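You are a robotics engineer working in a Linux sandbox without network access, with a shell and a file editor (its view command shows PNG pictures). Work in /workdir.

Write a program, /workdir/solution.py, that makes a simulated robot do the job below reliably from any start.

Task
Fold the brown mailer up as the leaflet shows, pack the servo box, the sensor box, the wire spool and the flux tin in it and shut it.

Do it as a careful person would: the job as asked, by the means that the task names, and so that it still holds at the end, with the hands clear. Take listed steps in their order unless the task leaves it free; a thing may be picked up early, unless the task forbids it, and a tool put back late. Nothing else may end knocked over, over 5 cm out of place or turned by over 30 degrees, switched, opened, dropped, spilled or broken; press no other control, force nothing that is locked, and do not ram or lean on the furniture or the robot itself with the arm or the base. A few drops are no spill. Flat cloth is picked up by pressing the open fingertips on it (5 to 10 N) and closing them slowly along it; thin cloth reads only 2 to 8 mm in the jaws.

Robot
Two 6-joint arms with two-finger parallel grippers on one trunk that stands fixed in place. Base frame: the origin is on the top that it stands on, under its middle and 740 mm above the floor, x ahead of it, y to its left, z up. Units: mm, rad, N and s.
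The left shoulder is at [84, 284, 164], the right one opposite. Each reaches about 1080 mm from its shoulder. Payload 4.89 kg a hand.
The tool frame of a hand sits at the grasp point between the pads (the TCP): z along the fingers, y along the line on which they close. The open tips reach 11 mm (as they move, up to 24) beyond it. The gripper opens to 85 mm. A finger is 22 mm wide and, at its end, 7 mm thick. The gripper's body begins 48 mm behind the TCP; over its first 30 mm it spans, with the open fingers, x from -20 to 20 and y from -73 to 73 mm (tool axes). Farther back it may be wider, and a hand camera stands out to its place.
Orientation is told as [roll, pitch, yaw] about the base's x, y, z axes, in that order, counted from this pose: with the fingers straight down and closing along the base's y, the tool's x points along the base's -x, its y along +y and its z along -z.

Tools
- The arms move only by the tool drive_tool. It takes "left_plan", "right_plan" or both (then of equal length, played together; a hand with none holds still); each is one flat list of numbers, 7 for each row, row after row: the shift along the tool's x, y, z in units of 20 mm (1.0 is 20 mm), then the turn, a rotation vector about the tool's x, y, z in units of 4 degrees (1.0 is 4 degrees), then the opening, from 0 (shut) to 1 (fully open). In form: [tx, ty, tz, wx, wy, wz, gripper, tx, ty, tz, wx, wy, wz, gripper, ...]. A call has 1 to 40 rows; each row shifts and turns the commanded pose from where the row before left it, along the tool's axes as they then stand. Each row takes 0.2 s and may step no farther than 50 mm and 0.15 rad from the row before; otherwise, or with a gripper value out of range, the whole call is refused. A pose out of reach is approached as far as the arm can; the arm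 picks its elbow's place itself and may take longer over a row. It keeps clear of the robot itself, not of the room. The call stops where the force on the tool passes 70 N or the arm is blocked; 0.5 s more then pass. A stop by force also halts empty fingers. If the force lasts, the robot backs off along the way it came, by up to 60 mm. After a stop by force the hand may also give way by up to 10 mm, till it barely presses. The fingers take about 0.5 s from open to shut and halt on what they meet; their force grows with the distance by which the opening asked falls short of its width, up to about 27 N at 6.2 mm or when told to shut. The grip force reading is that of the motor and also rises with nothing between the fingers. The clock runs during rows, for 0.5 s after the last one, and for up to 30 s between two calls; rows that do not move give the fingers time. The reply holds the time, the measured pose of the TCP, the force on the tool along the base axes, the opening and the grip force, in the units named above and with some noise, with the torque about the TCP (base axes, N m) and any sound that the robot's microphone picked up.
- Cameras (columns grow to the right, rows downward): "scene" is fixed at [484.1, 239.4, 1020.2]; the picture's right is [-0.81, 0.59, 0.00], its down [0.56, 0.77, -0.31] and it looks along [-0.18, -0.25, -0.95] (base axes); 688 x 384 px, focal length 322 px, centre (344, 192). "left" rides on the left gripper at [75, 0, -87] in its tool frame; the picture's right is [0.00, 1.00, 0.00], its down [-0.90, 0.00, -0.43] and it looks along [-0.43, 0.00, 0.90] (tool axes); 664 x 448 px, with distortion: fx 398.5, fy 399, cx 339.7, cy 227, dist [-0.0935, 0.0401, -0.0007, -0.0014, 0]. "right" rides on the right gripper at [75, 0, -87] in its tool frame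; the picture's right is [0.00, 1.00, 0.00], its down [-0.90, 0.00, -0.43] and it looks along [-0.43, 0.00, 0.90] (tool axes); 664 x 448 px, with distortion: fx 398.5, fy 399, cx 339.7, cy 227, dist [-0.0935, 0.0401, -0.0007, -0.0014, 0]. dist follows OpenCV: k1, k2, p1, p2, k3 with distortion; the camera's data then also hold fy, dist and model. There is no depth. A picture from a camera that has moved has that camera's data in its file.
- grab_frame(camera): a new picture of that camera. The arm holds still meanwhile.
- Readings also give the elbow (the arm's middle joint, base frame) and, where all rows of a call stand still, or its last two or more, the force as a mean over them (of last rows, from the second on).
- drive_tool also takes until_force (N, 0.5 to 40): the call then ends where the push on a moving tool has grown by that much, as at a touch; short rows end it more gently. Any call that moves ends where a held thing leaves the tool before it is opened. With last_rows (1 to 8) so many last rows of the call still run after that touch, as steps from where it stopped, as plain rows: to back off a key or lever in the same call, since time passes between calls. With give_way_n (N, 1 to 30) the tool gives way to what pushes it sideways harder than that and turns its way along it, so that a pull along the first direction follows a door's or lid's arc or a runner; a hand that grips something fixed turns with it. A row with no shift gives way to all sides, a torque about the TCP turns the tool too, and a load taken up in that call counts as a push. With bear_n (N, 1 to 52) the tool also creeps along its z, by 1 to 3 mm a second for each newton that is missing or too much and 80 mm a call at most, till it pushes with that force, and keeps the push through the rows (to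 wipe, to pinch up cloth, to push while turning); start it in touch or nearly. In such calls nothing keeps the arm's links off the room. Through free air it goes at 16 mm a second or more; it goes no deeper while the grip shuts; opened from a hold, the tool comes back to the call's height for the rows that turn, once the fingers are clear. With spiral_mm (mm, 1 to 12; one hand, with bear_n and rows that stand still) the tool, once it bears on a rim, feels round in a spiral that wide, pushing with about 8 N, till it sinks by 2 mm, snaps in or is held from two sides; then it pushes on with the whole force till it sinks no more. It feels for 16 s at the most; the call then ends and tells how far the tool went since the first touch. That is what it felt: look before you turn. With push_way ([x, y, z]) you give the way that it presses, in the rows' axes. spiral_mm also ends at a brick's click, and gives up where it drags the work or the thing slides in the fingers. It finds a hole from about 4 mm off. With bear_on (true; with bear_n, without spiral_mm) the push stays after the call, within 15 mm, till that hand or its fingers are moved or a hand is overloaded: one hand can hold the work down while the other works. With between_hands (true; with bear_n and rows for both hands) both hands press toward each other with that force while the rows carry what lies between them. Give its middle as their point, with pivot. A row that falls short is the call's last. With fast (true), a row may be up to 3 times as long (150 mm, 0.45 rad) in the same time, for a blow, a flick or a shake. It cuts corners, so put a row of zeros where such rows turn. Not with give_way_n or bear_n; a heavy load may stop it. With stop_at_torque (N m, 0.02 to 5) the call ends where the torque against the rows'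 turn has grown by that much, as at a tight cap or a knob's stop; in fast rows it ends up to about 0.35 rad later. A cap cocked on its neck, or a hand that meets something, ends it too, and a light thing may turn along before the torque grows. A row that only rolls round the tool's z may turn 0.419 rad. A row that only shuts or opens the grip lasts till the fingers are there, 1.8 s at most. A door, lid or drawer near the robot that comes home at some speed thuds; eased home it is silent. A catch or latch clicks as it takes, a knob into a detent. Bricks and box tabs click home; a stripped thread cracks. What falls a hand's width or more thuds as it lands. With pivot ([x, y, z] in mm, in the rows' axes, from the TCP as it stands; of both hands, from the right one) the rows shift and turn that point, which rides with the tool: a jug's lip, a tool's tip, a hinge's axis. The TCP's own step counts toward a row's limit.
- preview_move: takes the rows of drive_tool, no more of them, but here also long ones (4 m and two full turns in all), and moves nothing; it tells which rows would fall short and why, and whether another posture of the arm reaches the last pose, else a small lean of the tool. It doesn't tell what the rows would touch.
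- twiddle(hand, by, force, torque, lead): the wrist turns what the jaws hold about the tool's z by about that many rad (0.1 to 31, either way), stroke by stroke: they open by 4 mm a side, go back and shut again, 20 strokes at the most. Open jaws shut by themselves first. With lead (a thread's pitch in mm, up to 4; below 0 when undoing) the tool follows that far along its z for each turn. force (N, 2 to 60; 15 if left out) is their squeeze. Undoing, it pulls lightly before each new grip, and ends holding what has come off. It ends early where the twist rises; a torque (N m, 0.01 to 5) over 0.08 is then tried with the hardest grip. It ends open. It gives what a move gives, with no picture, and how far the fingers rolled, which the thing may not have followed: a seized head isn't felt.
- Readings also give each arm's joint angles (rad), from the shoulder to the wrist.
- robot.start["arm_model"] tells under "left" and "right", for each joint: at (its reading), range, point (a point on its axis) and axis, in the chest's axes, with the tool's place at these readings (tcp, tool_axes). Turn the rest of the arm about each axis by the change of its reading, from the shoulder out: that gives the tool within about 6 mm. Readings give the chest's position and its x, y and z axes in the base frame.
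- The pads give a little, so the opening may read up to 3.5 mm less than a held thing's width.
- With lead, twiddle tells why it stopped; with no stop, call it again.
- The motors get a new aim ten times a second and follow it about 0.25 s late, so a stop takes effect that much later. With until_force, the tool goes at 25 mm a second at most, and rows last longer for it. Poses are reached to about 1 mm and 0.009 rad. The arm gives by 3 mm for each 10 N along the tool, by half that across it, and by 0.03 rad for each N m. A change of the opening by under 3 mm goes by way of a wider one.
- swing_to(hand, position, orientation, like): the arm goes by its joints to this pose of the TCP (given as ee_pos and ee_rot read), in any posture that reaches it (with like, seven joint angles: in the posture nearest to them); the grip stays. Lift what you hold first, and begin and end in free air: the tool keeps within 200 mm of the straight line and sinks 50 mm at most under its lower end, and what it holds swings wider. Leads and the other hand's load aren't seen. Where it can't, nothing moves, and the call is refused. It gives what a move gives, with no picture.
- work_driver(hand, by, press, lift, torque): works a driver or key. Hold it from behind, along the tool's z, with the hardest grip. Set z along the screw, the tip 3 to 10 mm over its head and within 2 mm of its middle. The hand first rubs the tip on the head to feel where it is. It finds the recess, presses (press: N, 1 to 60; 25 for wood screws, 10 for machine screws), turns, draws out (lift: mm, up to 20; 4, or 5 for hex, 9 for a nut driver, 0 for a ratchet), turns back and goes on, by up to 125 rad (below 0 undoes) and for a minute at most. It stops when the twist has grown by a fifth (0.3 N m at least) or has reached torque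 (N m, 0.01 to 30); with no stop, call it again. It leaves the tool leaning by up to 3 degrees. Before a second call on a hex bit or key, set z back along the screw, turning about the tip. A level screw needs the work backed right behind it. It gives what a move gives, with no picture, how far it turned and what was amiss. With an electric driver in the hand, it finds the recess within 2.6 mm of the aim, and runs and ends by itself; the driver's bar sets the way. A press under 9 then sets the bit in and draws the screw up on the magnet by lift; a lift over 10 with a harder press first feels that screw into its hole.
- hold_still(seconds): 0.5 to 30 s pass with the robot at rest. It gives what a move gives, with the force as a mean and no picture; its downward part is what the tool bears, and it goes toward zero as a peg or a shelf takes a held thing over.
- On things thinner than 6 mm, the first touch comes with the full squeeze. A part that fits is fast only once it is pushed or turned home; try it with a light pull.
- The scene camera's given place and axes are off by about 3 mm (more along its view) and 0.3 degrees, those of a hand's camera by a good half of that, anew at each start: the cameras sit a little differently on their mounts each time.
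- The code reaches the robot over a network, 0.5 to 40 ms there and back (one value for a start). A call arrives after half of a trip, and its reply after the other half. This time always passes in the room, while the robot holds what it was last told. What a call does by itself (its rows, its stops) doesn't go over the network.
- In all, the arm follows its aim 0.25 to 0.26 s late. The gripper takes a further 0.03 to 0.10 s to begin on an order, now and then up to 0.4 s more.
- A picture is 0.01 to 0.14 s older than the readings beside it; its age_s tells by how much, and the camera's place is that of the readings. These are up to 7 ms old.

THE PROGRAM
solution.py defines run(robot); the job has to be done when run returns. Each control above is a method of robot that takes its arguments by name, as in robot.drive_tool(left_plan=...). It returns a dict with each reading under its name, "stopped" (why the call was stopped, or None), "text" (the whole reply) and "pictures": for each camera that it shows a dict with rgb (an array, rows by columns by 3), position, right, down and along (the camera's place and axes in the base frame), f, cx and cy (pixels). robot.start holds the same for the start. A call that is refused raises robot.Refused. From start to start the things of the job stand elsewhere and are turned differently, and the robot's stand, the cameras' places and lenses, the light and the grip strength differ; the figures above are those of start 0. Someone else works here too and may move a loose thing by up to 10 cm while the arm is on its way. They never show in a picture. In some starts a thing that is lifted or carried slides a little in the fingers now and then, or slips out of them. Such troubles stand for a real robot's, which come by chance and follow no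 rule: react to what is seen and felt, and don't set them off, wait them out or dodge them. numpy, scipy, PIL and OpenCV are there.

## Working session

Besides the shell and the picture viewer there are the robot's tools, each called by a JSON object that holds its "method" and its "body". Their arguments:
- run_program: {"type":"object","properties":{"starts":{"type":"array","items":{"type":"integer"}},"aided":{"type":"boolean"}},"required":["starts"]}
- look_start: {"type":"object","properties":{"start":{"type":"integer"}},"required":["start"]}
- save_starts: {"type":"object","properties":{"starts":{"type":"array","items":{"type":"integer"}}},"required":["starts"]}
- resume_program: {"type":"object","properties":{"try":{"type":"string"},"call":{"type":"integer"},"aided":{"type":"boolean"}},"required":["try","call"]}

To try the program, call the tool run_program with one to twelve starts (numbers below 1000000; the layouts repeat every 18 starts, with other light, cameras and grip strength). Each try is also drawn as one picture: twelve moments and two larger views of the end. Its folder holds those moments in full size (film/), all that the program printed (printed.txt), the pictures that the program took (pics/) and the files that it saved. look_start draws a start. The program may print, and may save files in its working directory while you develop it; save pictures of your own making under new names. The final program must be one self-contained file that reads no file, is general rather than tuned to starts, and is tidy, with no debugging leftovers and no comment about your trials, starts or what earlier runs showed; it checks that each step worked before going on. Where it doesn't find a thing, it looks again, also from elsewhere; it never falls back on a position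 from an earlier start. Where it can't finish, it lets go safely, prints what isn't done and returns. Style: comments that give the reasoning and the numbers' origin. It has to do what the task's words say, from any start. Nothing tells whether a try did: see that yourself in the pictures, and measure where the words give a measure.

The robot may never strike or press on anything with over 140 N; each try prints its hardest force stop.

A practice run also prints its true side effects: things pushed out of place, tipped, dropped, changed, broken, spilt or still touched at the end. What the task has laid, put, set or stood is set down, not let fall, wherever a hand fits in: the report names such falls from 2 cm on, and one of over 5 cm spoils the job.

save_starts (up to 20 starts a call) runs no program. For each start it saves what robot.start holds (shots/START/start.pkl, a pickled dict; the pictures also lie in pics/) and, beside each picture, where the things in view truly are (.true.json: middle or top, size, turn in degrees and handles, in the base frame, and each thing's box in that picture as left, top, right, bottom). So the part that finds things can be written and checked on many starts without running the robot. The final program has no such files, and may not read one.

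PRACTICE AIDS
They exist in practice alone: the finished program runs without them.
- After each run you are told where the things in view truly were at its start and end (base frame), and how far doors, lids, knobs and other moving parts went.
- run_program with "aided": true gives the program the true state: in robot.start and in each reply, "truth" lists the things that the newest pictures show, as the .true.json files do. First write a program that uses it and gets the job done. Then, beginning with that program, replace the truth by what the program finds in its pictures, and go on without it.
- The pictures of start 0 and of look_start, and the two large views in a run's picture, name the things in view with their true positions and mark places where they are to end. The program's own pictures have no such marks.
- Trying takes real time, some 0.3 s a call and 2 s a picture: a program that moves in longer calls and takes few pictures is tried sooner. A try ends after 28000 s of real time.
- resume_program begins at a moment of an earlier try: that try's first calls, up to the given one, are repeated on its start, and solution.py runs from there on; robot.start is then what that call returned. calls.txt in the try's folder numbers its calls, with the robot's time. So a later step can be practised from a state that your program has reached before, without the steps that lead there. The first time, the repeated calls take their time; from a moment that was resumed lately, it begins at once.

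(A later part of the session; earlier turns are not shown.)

```bash
cd /workdir; wc -l src/*.py dev/*.py; cat build.sh; cat src/10_math.py src/20_arm.py
```

```text
    50 src/10_math.py
   137 src/20_arm.py
   129 src/30_mailer.py
   109 src/40_plan.py
    91 src/50_robot.py
   541 src/60_moves.py
    73 src/65_places.py
   246 src/70_work.py
    85 dev/base0.py
    19 dev/chk1.py
    13 dev/chk2.py
    32 dev/draw.py
    21 dev/dry.py
    19 dev/e1.py
    15 dev/e10.py
    24 dev/e2.py
    27 dev/e3.py
    30 dev/e4.py
    24 dev/e5.py
    17 dev/e6.py
    31 dev/e7.py
    27 dev/e8.py
    23 dev/e9.py
    25 dev/f1.py
     8 dev/f2.py
     7 dev/f3.py
    15 dev/f4.py
    21 dev/fake.py
    13 dev/frac.py
    31 dev/kin.py
     4 dev/sub.py
    29 dev/t1.py
     9 dev/t2.py
    17 dev/v1.py
    21 dev/v2.py
    26 dev/viz.py
    20 dev/why.py
    83 dev/x0.py
     7 dev/x1.py
    32 dev/x2.py
    36 dev/x3.py
  2187 total
#!/bin/sh
# build.sh [experiment [try-folder mark]]
cd /workdir
if [ -n "$1" ]; then
  if [ -n "$2" ]; then F=$(find runs/$2* -name "mark_$3.txt" | head -1); R="RESUME=$(cat $F)"; echo $F $(grep -o "'call': [0-9]*" $F); else R="RESUME=None"; fi
  (cat src/*.py; echo "$R"; cat dev/x0.py dev/$1.py) > solution.py
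else cat src/*.py > solution.py; fi; python3 -m py_compile solution.py
import functools
import itertools
import re

import cv2
import numpy as np
from scipy import ndimage
from scipy.sparse import csr_matrix
from scipy.sparse.csgraph import dijkstra
from scipy.spatial.transform import Rotation

# Units: mm, N, s; angles of hinges and tool leans in degrees, all others in rad.
EX, EY, EZ = np.eye(3)
HANDS = ("left", "right")
OTHER = {"left": "right", "right": "left"}
TOOL_DOWN = np.diag([-1.0, 1.0, -1.0])  # the tool's axes at roll = pitch = yaw = 0


class Trouble(Exception):
    """A step cannot be done, or did not work."""


def unit(v):
    v = np.asarray(v, float)
    return v / np.linalg.norm(v, axis=-1, keepdims=True)


def length(v):
    return np.sqrt(np.einsum("...i,...i", v, v))


def turn(axis, degrees):
    return Rotation.from_rotvec(np.asarray(axis, float) * np.radians(degrees)).as_matrix()


def heading(degrees):
    return np.array([np.cos(np.radians(degrees)), np.sin(np.radians(degrees)), 0.0])


def wrap(degrees, period=360.0):
    return (degrees + period / 2) % period - period / 2


def tool_axes(camera_side, lean=0.0, lean_side=0.0):
    """Axes of a tool that points down with its camera toward one heading, and whose
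    wrist is then leant by so many degrees toward another."""
    x = heading(camera_side)
    upright = np.column_stack([x, np.cross(-EZ, x), -EZ])
    return turn(np.cross(EZ, heading(lean_side)), lean) @ upright


# ---------------------------------------------------------------------------- the arms
# Link lengths and joint ranges are those of robot.start["arm_model"]. The left arm is
# the right one's mirror image, so the formulas are written for the right one.
ARM_BASE = np.array([60.0, -420.0, 164.0])
UPPER_ARM, FOREARM, SIDE_STEP, WRIST_STEP, WRIST_TO_TCP = 425.0, 392.0, 134.0, 100.0, 242.0
JOINT_RANGE = np.array([[-2.967, 2.967], [-1.658, 1.954], [0.035, 2.862],
                        [-1.151, 4.764], [-2.967, 2.967], [-3.054, 3.054]])
MIRROR = {"right": np.ones(3), "left": np.array([1.0, -1.0, 1.0])}
FULL_OPENING, FOOT_RADIUS = 85.0, 75.0


def _arm_plane(q1):
    zero = np.zeros_like(q1)
    return (np.stack([np.cos(q1), np.sin(q1), zero], -1),
            np.stack([-np.sin(q1), np.cos(q1), zero], -1))


def _dot(a, b):
    return np.einsum("...i,...i", a, b)


def inverse_kinematics(hand, p, R):
    """Joint angles (elbow up) for arrays of TCP poses, and the slack that is left to the
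    nearest joint stop or stretched posture (rad; below 0 if the pose is out of reach)."""
    m = MIRROR[hand]
    x, z = R[..., 0] * m, R[..., 2] * m
    w = p * m - WRIST_TO_TCP * z - ARM_BASE
    radius = np.hypot(w[..., 0], w[..., 1])
    q1 = np.arctan2(w[..., 1], w[..., 0]) - np.arcsin(SIDE_STEP / np.maximum(radius, 140))
    out, side = _arm_plane(q1)
    q5 = np.arccos(np.clip(_dot(z, side), -1, 1))
    pitch = np.arctan2(-_dot(z, out), -z[..., 2])
    step = out * np.cos(pitch)[..., None] - EZ * np.sin(pitch)[..., None]
    q6 = np.arctan2(_dot(x, np.cross(step, z)), -_dot(x, step))
    a, b = _dot(w - WRIST_STEP * step, out), (w - WRIST_STEP * step)[..., 2]
    cos3 = (a * a + b * b - UPPER_ARM ** 2 - FOREARM ** 2) / (2 * UPPER_ARM * FOREARM)
    q3 = np.arccos(np.clip(cos3, -1, 1))
    q2 = np.arctan2(a, b) - np.arctan2(FOREARM * np.sin(q3), UPPER_ARM + FOREARM * np.cos(q3))
    q = np.stack([q1, q2, q3, q2 + q3 - pitch, q5, q6], -1)
    return q, np.minimum(joint_slack(q), (radius - 175) / 100)


def joint_slack(q):
    stops = np.minimum(q - JOINT_RANGE[:, 0], JOINT_RANGE[:, 1] - q).min(-1) - 0.06
    # With a straight elbow or wrist small tool steps need fast joints.
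    singular = np.minimum(q[..., 2] - 0.4, 1.2 - np.abs(q[..., 4] - np.pi / 2))
    return np.minimum(stops, singular)


# The links are wrapped in balls: (link, place along it from 0 to 1, radius).
LINK_BALLS = ([("foot", t, 72) for t in (0.15, 0.55, 1)] + [("shoulder", t, 64) for t in (0.5, 1.1)]
              + [("upper", t, 52) for t in np.linspace(0.15, 0.85, 6)]
              + [("elbow", t, 60) for t in (-0.1, 0.45, 0.9)]
              + [("fore", t, 42) for t in np.linspace(0.15, 0.87, 7)]
              + [("wrist1", t, 45) for t in (-0.12, 0.45, 1)]
              + [("wrist2", t, 45) for t in (-0.25, 0.4, 1)]
              + [("flange", t, 44) for t in (-0.15, 0.5)])
LINK_RADII = np.array([r for _, _, r in LINK_BALLS], float)
LINK_NAMES = np.array([name for name, _, _ in LINK_BALLS])
LINK_ENDS = {"foot": (0, 1), "shoulder": (1, 2), "upper": (2, 3), "elbow": (3, 4), "fore": (4, 5),
             "wrist1": (5, 6), "wrist2": (6, 7), "flange": (7, 8)}
LINK_WEIGHTS = np.array([(1 - t) * np.eye(9)[LINK_ENDS[name][0]] + t * np.eye(9)[LINK_ENDS[name][1]]
                         for name, t, _ in LINK_BALLS])
LOW_LINKS = np.isin(LINK_NAMES, ("foot", "shoulder", "upper"))
FIXED_LINKS = LINK_NAMES == "foot"
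WRIST_LINKS = np.isin(LINK_NAMES, ("wrist1", "wrist2", "flange"))


def forward_kinematics(hand, q):
    """TCP position, tool axes and the centres of the link balls for arrays of joint angles."""
    q1, q2, q3, q4, q5, q6 = (q[..., i, None] for i in range(6))
    out, side = _arm_plane(q[..., 0])
    pitch = q2 + q3 - q4
    step = out * np.cos(pitch) - EZ * np.sin(pitch)
    z = side * np.cos(q5) - (out * np.sin(pitch) + EZ * np.cos(pitch)) * np.sin(q5)
    x = np.cross(step, z) * np.sin(q6) - step * np.cos(q6)
    base = ARM_BASE + 0 * out
    shoulder = base + 138 * side
    upper_end = shoulder + UPPER_ARM * (out * np.sin(q2) + EZ * np.cos(q2))
    elbow = upper_end - 131 * side
    wrist1 = elbow + FOREARM * (out * np.sin(q2 + q3) + EZ * np.cos(q2 + q3))
    wrist2 = wrist1 + 127 * side
    wrist3 = wrist2 + WRIST_STEP * step
    balls = LINK_WEIGHTS @ np.stack([base * [1, 1, 0], base, shoulder, upper_end, elbow, wrist1, wrist2, wrist3,
                                     wrist3 + 100 * z], -2)
    m = MIRROR[hand]
    x, z, p = x * m, z * m, (wrist3 + WRIST_TO_TCP * z) * m
    return p, np.stack([x, np.cross(z, x), z], -1), balls * m


def tip_reach(opening):
    """How far the fingertips stand beyond the TCP: they swing on links 57 mm long, from
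    11 mm when open to 24 mm when shut."""
    return 10.9 + (np.sqrt(57.15 ** 2 - (opening / 2 - 4.9) ** 2) - 43.04) * 0.942


PAD_BALLS = 12  # the first balls of the gripper are its pads, which are meant to touch things


@functools.lru_cache(64)
def gripper_balls(opening):
    """Centres (tool axes) and radii of balls that wrap the gripper and its camera."""
    y, e = opening / 2, tip_reach(opening)
    swing = 0.8 * (1 - opening / FULL_OPENING)
    knuckle = np.array([0, 30.6 + 31.5 * np.cos(swing), -84 + 28 * np.sin(swing), 14])
    heel = np.array([0, y + 24, e - 58, 13])
    finger = [(x, y + dy, e - back, r) for dy, back, r in ((3, 4.5, 4.5), (7, 15, 7), (7, 30, 8))
              for x in (r - 11, 11 - r)]
    finger += [(0, y + 15, e - 47, 13.5), heel, (heel + knuckle) / 2, knuckle]
    finger += [(x, (y + 21) / 2, (e - 122) / 2, 12) for x in (-8, 8)] + [(0, 22, -84, 20)]
    balls = [(x, s * across, z, r) for x, across, z, r in finger for s in (-1, 1)]
    balls += [(0, 0, -68, 18), (0, 0, -120, 41), (0, 0, -160, 42), (-40, 0, -92, 21), (-40, 0, -112, 21),
              (80, 0, -92, 23), (52, 0, -112, 15)]
    balls = np.array(balls, float)
    return balls[:, :3], balls[:, 3]


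@functools.lru_cache(64)
def rough_gripper_balls(opening):
    """A few bigger balls, for first siftings."""
    y = opening / 2
    balls = np.array([(0, s * across, z, r) for s in (-1, 1) for across, z, r in ((y + 5, -8, 13), (y / 2 + 32, -58, 20))]
                     + [(0, 0, -115, 43), (0, 0, -160, 42), (-38, 0, -102, 23), (80, 0, -92, 23)], float)
    return balls[:, :3], balls[:, 3]


def place_gripper(p, R, opening, rough=False):
    centres, radii = (rough_gripper_balls if rough else gripper_balls)(opening)
    return p[..., None, :] + centres @ np.swapaxes(R, -1, -2), radii


def ball_gap(a, ra, b, rb):
    """Least gap between two sets of balls (their leading dimensions broadcast)."""
    squares = _dot(a, a)[..., :, None] + _dot(b, b)[..., None, :] - 2 * a @ np.swapaxes(b, -1, -2)
    return (np.sqrt(np.maximum(squares, 0)) - ra[:, None] - rb).min((-1, -2))
```

```bash
cd /workdir; cat src/30_mailer.py src/40_plan.py
```

```text
# ---------------------------------------------------------------------------- the mailer
class Slab:
    """A convex outline in the x-y plane of a frame, so thick to either side."""

    def __init__(self, origin, axes, outline, half):
        self.origin, self.axes, self.half = np.asarray(origin, float), axes, half
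        self.outline = np.asarray(outline, float)
        edges = np.roll(self.outline, -1, 0) - self.outline
        normals = unit(edges[:, ::-1] * [1, -1])
        if normals[0] @ (self.outline[0] - self.outline.mean(0)) < 0:
            normals = -normals
        self.normals, self.offsets = normals, _dot(normals, self.outline)

    def at(self, x, y, z=0.0):
        return self.origin + self.axes @ [x, y, z]

    def corners(self, z=0.0):
        return self.origin + self.outline @ self.axes[:, :2].T + z * self.axes[:, 2]

    def distance(self, points):
        local = (points - self.origin) @ self.axes
        beside = (local[..., :2] @ self.normals.T - self.offsets).max(-1)
        above = np.abs(local[..., 2]) - self.half
        return np.hypot(np.maximum(beside, 0), np.maximum(above, 0)) + np.minimum(np.maximum(beside, above), 0)


def rectangle(x0, x1, y0, y1):
    return [(x0, y0), (x1, y0), (x1, y1), (x0, y1)]


def slab_gap(slabs, centres, radii):
    gap = np.full(centres.shape[:-2], 1e3)
    for slab in slabs:
        gap = np.minimum(gap, (slab.distance(centres) - radii).min(-1))
    return gap


# The blank, as measured in the hand cameras' pictures. Its frame has the origin under the
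# middle of the floor panel, x along the long side and y toward the lid.
CARD = 3.0
WALL_Y, SIDE_X, EAR_X, WING_X = 56.4, 93.2, 90.0, 82.0
WALL_HEIGHT = 58.1
LID_Y, TUCK_Y, TUCK_END = 114.4, 224.1, 277.0
TOP_X, INNER_X, INNER_END = 151.3, 158.2, 214.0
DOUBLE_WALL_X = SIDE_X - (INNER_X - TOP_X) / 2
BOX_HEIGHT = WALL_HEIGHT + CARD
SIDES = (1, -1)


def _panels():
    """name: (parent, a point of its crease, the way it points from there, outline)."""
    tuck = [(78, TUCK_Y), (78, 255), (75, 266), (67, 274), (56, TUCK_END)]
    panels = {
        "floor": (None, (0, 0), (0, 1), rectangle(-SIDE_X, SIDE_X, -WALL_Y, WALL_Y)),
        "front": ("floor", (0, -WALL_Y), (0, -1), rectangle(-EAR_X, EAR_X, -WALL_Y - WALL_HEIGHT, -WALL_Y)),
        "back": ("floor", (0, WALL_Y), (0, 1), rectangle(-EAR_X, EAR_X, WALL_Y, LID_Y)),
        "lid": ("back", (0, LID_Y), (0, 1), rectangle(-83, 83, LID_Y, TUCK_Y)),
        "tuck": ("lid", (0, TUCK_Y), (0, 1), tuck + [(-x, y) for x, y in tuck[::-1]]),
    }
    ear = np.array([(EAR_X, 60), (141.5, 60), (141.5, 97), (117, 111), (EAR_X, 112)])
    wing = np.array([(WING_X, 116), (100, 123), (110, 131), (120, 143), (132, 165), (132, 202), (WING_X, 219)])
    inner = np.array([(INNER_X, -54), (INNER_END, -51), (INNER_END, 51), (INNER_X, 54)])
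    for s in SIDES:
        flip = np.array([s, 1])
        panels["front ear", s] = ("front", (s * EAR_X, -86), (s, 0), ear * flip * [1, -1])
        panels["back ear", s] = ("back", (s * EAR_X, 86), (s, 0), ear * flip)
        panels["wing", s] = ("lid", (s * WING_X, 180), (s, 0), wing * flip)
        panels["outer", s] = ("floor", (s * SIDE_X, 0), (s, 0), rectangle(SIDE_X, TOP_X, -58, 58) * flip)
        panels["top", s] = (("outer", s), (s * TOP_X, 0), (s, 0), rectangle(TOP_X, INNER_X, -54, 54) * flip)
        panels["inner", s] = (("top", s), (s * INNER_X, 0), (s, 0), inner * flip)
    return panels


PANELS = _panels()
FLAT = {name: 0.0 for name in PANELS}


def fold_up(folds, origin=np.zeros(3), axes=np.eye(3)):
    """The panels as slabs for these crease angles. Each slab keeps the flat blank's x and y
    as its own coordinates, and its z points out of the card's inner face."""
    slabs = {}
    for name, (parent, crease, way, outline) in PANELS.items():
        if parent is None:
            slabs[name] = Slab(origin + axes[:, 2] * CARD / 2, axes, outline, CARD / 2)
        else:
            R = slabs[parent].axes @ turn((way[1], -way[0], 0), folds[name])
            slabs[name] = Slab(slabs[parent].at(*crease) - R @ [*crease, 0], R, outline, CARD / 2)
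    return slabs


def rim_points(folds):
    """Points along the outlines of all panels, in the mailer's frame."""
    points = []
    for slab in fold_up(folds).values():
        corners = slab.corners()
        for a, b in zip(corners, np.roll(corners, -1, 0)):
            points += list(np.linspace(a, b, int(length(b - a) / 40) + 1, endpoint=False))
    return np.array(points)


def placed(places, points):
    """Points of the mailer's frame in the base frame, for an array of places (x, y, yaw)."""
    axes = Rotation.from_rotvec(np.radians(places[:, 2:]) * EZ).as_matrix()
    return places[:, None] * [1, 1, 0] + points @ np.swapaxes(axes, 1, 2), axes


class Mailer:
    """Where the mailer stands on the table, and how far each crease is folded."""

    def __init__(self, x, y, yaw, folds=FLAT):
        self.origin, self.yaw, self.folds = np.array([x, y, 0.0]), wrap(yaw), dict(folds)
        self.place, self.axes = np.array([x, y, self.yaw]), turn(EZ, yaw)

    def moved(self, x, y, yaw):
        return Mailer(x, y, yaw, self.folds)

    def folded(self, changes):
        return Mailer(*self.origin[:2], self.yaw, {**self.folds, **changes})

    def slabs(self):
        return fold_up(self.folds, self.origin, self.axes)

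    def to_base(self, p, R):
        return self.origin + p @ self.axes.T, self.axes @ R

    def from_base(self, p):
        return (p - self.origin) @ self.axes


# ---------------------------------------------------------------------------- keeping clear
# Gaps to be kept (mm). The robot stops an arm short of its own parts, so these need more
# room than the contact alone would.
ROOM_GAP, CARD_GAP, SELF_GAP, HANDS_GAP = 15.0, 3.0, 25.0, 14.0

# The camera mast between the arms: a foot and a bracket (balls), and a pole that leans backward.
MAST_FOOT = np.array([(0, 0, 20, 54), (0, 0, 60, 40), (-60, 0, 95, 32), (-20, 0, 95, 32), (25, 0, 95, 32)], float)
POLE_START, POLE_WAY, POLE_RADIUS = np.array([-12.0, 0, 110]), unit([-0.245, 0, 1]), 22.0


def mast_gap(centres, radii):
    offset = centres - POLE_START
    pole = length(offset - np.maximum(offset @ POLE_WAY, 0)[..., None] * POLE_WAY) - POLE_RADIUS - radii
    return np.minimum(pole.min(-1), ball_gap(centres, radii, MAST_FOOT[:, :3], MAST_FOOT[:, 3]))


class Room:
    """The table top, the walls, and the things that stand on the table, all as slabs."""

    def __init__(self, table, walls, things):
        self.table, self.walls, self.things = table, walls, things

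    def on_table(self, points):
        """How far points lie inside the table's edges."""
        return (self.table.offsets - ((points - self.table.origin) @ self.table.axes[:, :2]) @ self.table.normals.T).min(-1)

    def card_slack(self, points):
        """By how much arrays of the mailer's rim points keep more than the due gap to what stands about.
        Flat card passes under the mast's foot."""
        radii = np.full(points.shape[-2], ROOM_GAP * 0.8)
        raised = points.reshape(-1, len(radii), 3)[0, :, 2] > 2 * CARD
        feet = np.hypot(points[..., 0] - ARM_BASE[0], np.abs(points[..., 1]) + ARM_BASE[1]) - FOOT_RADIUS - radii
        slack = np.minimum(slab_gap(self.walls + self.things, points, radii), feet.min(-1))
        return np.minimum(slack, mast_gap(points[..., raised, :], radii[raised])) if raised.any() else slack

    def arm_slack(self, hand, q, opening, rough=False):
        """By how much arrays of postures keep more than the due gaps to the room and to the
        arm's own links (mm); also their balls, those of the gripper first."""
        p, R, links = forward_kinematics(hand, q)
        grip, grip_radii = place_gripper(p, R, opening, rough)
        balls, radii = np.concatenate([grip, links], -2), np.r_[grip_radii, LINK_RADII]
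        none = np.zeros(len(grip_radii), bool)
        moving, low, far = ~np.r_[none, FIXED_LINKS], np.r_[none, LOW_LINKS], np.r_[~none, WRIST_LINKS]
        moving_balls, moving_radii = balls[..., moving, :], radii[moving]
        slack = np.minimum.reduce([
            slab_gap(self.walls, moving_balls, moving_radii) - ROOM_GAP,
            slab_gap(self.things, moving_balls, moving_radii) - ROOM_GAP / 2,
            (moving_balls[..., 2] - moving_radii)[..., 4 if rough else PAD_BALLS:].min(-1) - CARD_GAP,
            mast_gap(moving_balls, moving_radii) - ROOM_GAP,
            ball_gap(balls[..., far, :], radii[far], balls[..., low, :], radii[low]) - SELF_GAP,
            100 * joint_slack(q)])
        return slack, balls, radii

    def pose_slack(self, hand, p, R, opening, rough=False):
        q, reach = inverse_kinematics(hand, p, R)
        slack, balls, radii = self.arm_slack(hand, q, opening, rough)
        return np.minimum(slack, 100 * reach), q, balls, radii


# Roughly how far (mm) the outermost part moves when each joint turns by 1 rad.
JOINT_SWEEP = np.array([700.0, 750, 550, 300, 260, 110])


def joint_line(a, b, spacing):
    steps = int(np.ceil(length((b - a) * JOINT_SWEEP) / spacing)) + 1
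    return a + np.linspace(0, 1, steps + 1)[:, None] * (b - a)


def find_path(hand, start, goal, slack_of):
    """Postures from start to goal, joined by straight lines in joint space, along which
    slack_of stays positive; None if there are none. A lazy road map: the shortest chain of
    random stopovers is tried, and its blocked legs are struck out."""
    ends = np.array([start, goal])
    end_slack = np.minimum(slack_of(ends) - 1, 0)

    def clear(a, b):
        line = joint_line(a, b, 14)
        # An end that is in a tight spot may be left or entered as long as it gets no tighter.
        near = length((line[:, None] - ends) * JOINT_SWEEP) < 150
        return bool(np.all(slack_of(line) >= (near * end_slack).min(1)))

    if clear(start, goal):
        return [start, goal]
    rng = np.random.default_rng(0)
    for count, spread in ((120, 1.0), (300, 2.0)):
        p, R, _ = forward_kinematics(hand, start + rng.uniform(-0.3, 1.3, (count, 1)).clip(0, 1) * (goal - start))
        p = p + rng.normal(size=(count, 3)) * 60 * spread + EZ * rng.uniform(0, 200, (count, 1))
        R = Rotation.from_rotvec(rng.normal(size=(count, 3)) * 0.15 * spread).as_matrix() @ R
        q, reach = inverse_kinematics(hand, p, R)
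        nodes = np.vstack([ends, q[(reach > 0) & (slack_of(q) > 5)]])
        cost = length((nodes[:, None] - nodes) * JOINT_SWEEP) + 60
        tried = set()
        for _ in range(250):
            before = dijkstra(cost, indices=1, return_predecessors=True)[1]
            if before[0] < 0:
                break
            chain = [0]
            while chain[-1] != 1:
                chain.append(before[chain[-1]])
            for i, j in zip(chain, chain[1:]):
                if (i, j) not in tried and not clear(nodes[i], nodes[j]):
                    cost[i, j] = cost[j, i] = 0
                    break
                tried.add((i, j))
            else:
                return list(nodes[chain])
    return None
```

```bash
cd /workdir; cat src/50_robot.py src/65_places.py
```

```text
# ---------------------------------------------------------------------------- driving
class Arms:
    """The robot's controls in terms of poses in the base frame.

    drive_tool's rows step on from the pose last commanded, not from the measured one, so
    that pose is kept here; its distance from the measured one is what loads a contact."""

    def __init__(self, robot):
        self.robot, self.reply, self.carrying = robot, robot.start, False
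        self.aim = {hand: self.pose(hand) for hand in HANDS}
        self.opening = {hand: min(self.width(hand), FULL_OPENING) for hand in HANDS}

    def pose(self, hand):
        R = Rotation.from_euler("xyz", self.reply[hand + "_ee_rot"]).as_matrix() @ TOOL_DOWN
        return np.array(self.reply[hand + "_ee_pos"], float), R

    def joints(self, hand):
        return np.delete(self.reply[hand + "_joint angles"], 2)  # the third of the seven is a dummy

    def width(self, hand):
        return self.reply[hand + "_gripper_width"]

    def force(self, hand):
        return np.array(self.reply.get(hand + "_mean force", self.reply[hand + "_force"]), float)

    def balls(self, hand):
        p, R, links = forward_kinematics(hand, self.joints(hand))
        grip, radii = place_gripper(p, R, min(self.width(hand), FULL_OPENING))
        return np.vstack([grip, links]), np.r_[radii, LINK_RADII]

    def drive(self, hand, poses, opening=None, step=45.0, rest=0, **options):
        """Go through the poses in straight lines, in rows of at most step mm, then stand
        for so many rows. Returns whether a touch that was asked for ended the move."""
        if opening is not None:
            self.opening[hand] = float(np.clip(opening, 0, FULL_OPENING))
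        grip, aims = self.opening[hand] / FULL_OPENING, self._row_aims(self.aim[hand], poses, step)
        aims += [aims[-1] if aims else self.aim[hand]] * rest
        while aims:
            batch, rows = aims[:40], []
            for (p, R), (q, Q) in zip([self.aim[hand]] + batch, batch):
                rows += [*(R.T @ (q - p) / 20), *(Rotation.from_matrix(R.T @ Q).as_rotvec(degrees=True) / 4), grip]
            self.reply = self.robot.drive_tool(**{hand + "_plan": [float(x) for x in rows]}, **options)
            self.aim[hand], stopped = batch[-1], self.reply["stopped"]
            if not stopped and length(self.pose(hand)[0] - self.aim[hand][0]) < 16:
                aims = aims[40:]
                continue
            self.aim[hand] = self.pose(hand)
            if stopped and "as much as was asked" in stopped:
                return True
            if not stopped or "left the tool" not in stopped or self.carrying:
                raise Trouble(f"the {hand} arm did not get through: {stopped or 'it fell short'}")
            # Card that springs off the fingers is taken for a dropped thing: go on from there.
            row = re.search(r"row (\d+)", stopped)
            aims = self._row_aims(self.aim[hand], aims[(int(row[1]) if row else len(batch)) - 1:], max(step, 8))
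        return False

    @staticmethod
    def _row_aims(start, poses, step):
        aims = [start]
        for q, Q in poses:
            p, R = aims[-1]
            twist = Rotation.from_matrix(R.T @ Q).as_rotvec()
            # Rows may be 50 mm and 0.15 rad long; slow rows also turn slowly.
            count = int(np.ceil(max(length(q - p) / step, length(twist) / min(0.14, 0.03 + step / 100), 1e-6)))
            aims += [(p + t * (q - p), R @ Rotation.from_rotvec(t * twist).as_matrix()) for t in np.arange(1, count + 1) / count]
        return aims[1:]

    def shift(self, hand, by, **options):
        p, R = self.aim[hand]
        return self.drive(hand, [(p + by, R)], **options)

    def follow(self, hand, path, opening=None, step=45.0):
        """Drive along a path of postures."""
        poses = []
        for a, b in zip(path, path[1:]):
            p, R, _ = forward_kinematics(hand, joint_line(a, b, 5))
            turned = Rotation.from_matrix(np.swapaxes(R[:-1], 1, 2) @ R[1:]).magnitude()
            rows = np.r_[0, np.cumsum(np.maximum(length(np.diff(p, axis=0)) / (0.88 * step), turned / 0.12))]
            marks = np.searchsorted(rows, np.linspace(0, rows[-1], int(rows[-1]) + 2)[1:] - 1e-9)
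            poses += [(p[i], R[i]) for i in marks]
        self.drive(hand, poses, opening, step)

    def wait(self, seconds):
        while seconds >= 0.5:
            self.reply = self.robot.hold_still(seconds=min(seconds, 30.0))
            seconds -= 30.0

    def picture(self, camera):
        return self.robot.grab_frame(camera=camera)["pictures"][camera]

# ---------------------------------------------------------------------------- choosing a place
GRID = np.array([25.0, 25.0, 10.0])  # steps in x, y and yaw
SWEEP = np.array([1.0, 1.0, 2.0])  # mm that count for one of each


class Places:
    """The places on a grid round the present one to which the mailer can be slid over the table."""

    def __init__(self, room, mailer, grips, holding=None):
        turns = range(36) if grips[0].clamps else [0]
        cells = np.array(list(itertools.product(range(-22, 23), range(-22, 23), turns)))
        places = mailer.place + cells * GRID
        rims = rim_points(mailer.folds)
        # From a tight spot the mailer may be taken anywhere that is no tighter.
        least = min(0, room.card_slack(mailer.origin + rims @ mailer.axes.T))
        free = room.on_table(places * [1, 1, 0]) >= min(75, room.on_table(mailer.origin))
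        for some in (rims[::12], rims):
            chunks = np.array_split(places[free], free.sum() * len(some) // 20000 + 1)
            free[free] = np.concatenate([room.card_slack(placed(chunk, some)[0]) for chunk in chunks]) >= least - 0.01
        cells, self.places = cells[free], places[free]
        index = np.full((47, 47, 36), -1)
        index[tuple(cells.T)] = np.arange(len(cells))
        self.start = index[0, 0, 0]
        steps = np.array([step for step in itertools.product((-1, 0, 1), repeat=3) if step > (0, 0, 0)])
        neighbours = index[tuple(((cells[:, None] + steps) % index.shape).T)].T
        first, step = np.nonzero(neighbours >= 0)
        second, legs = neighbours[first, step], length(steps * GRID * SWEEP)[step]
        self.costs, self.ways = np.full(len(cells), np.inf), {}
        for hand, grip in itertools.product(HANDS, grips):
            if self._slack(room, hand, grip, mailer.place[None], slice(None), False)[0].min() < 0:
                continue
            slack, q = self._slack(room, hand, grip, self.places, [0, 3], True)
            slack = slack.min(1)
            slack[self.start] = max(slack[self.start], 1)
            good = (np.minimum(slack[first], slack[second]) > 0) & (np.abs(q[first, 1] - q[second, 1]).max(1) < 1)
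            weights = legs * (1 - comfort(np.maximum(slack[second], 1)))
            graph = csr_matrix((weights[good], (first[good], second[good])), (len(cells),) * 2)
            costs, before = dijkstra(graph, False, self.start, return_predecessors=True)
            costs += 100 * grip.cost + (0 if holding == (hand, grip) else 250)
            self.ways.update({i: (hand, grip, before) for i in np.flatnonzero(costs < self.costs)})
            self.costs = np.minimum(self.costs, costs)

    @staticmethod
    def _slack(room, hand, grip, places, keys, rough):
        p, axes = placed(places, grip.p[keys])
        return room.pose_slack(hand, p, axes[:, None] @ grip.R[keys], grip.opening, rough)[:2]

    def best(self, merit_at, good_enough, tries=150):
        """The (merit, hand, grip, chain of places) that leads to a place of high merit, or None.
        Places are sampled, near ones first, and later more and more around the best so far."""
        rng, best, untried = np.random.default_rng(0), None, np.isfinite(self.costs)
        for attempt in range(4 * tries):
            if not untried.any() or (best and (best[0] > good_enough or attempt > tries)):
                break
            weights = untried / (self.costs + 100) ** 2
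            if best and attempt % 2:
                offsets = self.places - self.places[best[1]]
                offsets[:, 2] = wrap(offsets[:, 2])
                weights = untried / (length(offsets * SWEEP) + 20) ** 6
            i = rng.choice(len(weights), p=weights / weights.sum())
            untried[i] = False
            merit = merit_at(self.places[i]) - self.costs[i] / 500
            if np.isfinite(merit) and (best is None or merit > best[0]):
                best = merit, i
        if best is None:
            return None
        hand, grip, before = self.ways[best[1]]
        chain = [best[1]]
        while chain[-1] != self.start:
            chain.append(before[chain[-1]])
        return best[0], hand, grip, self.places[chain[::-1]]
```

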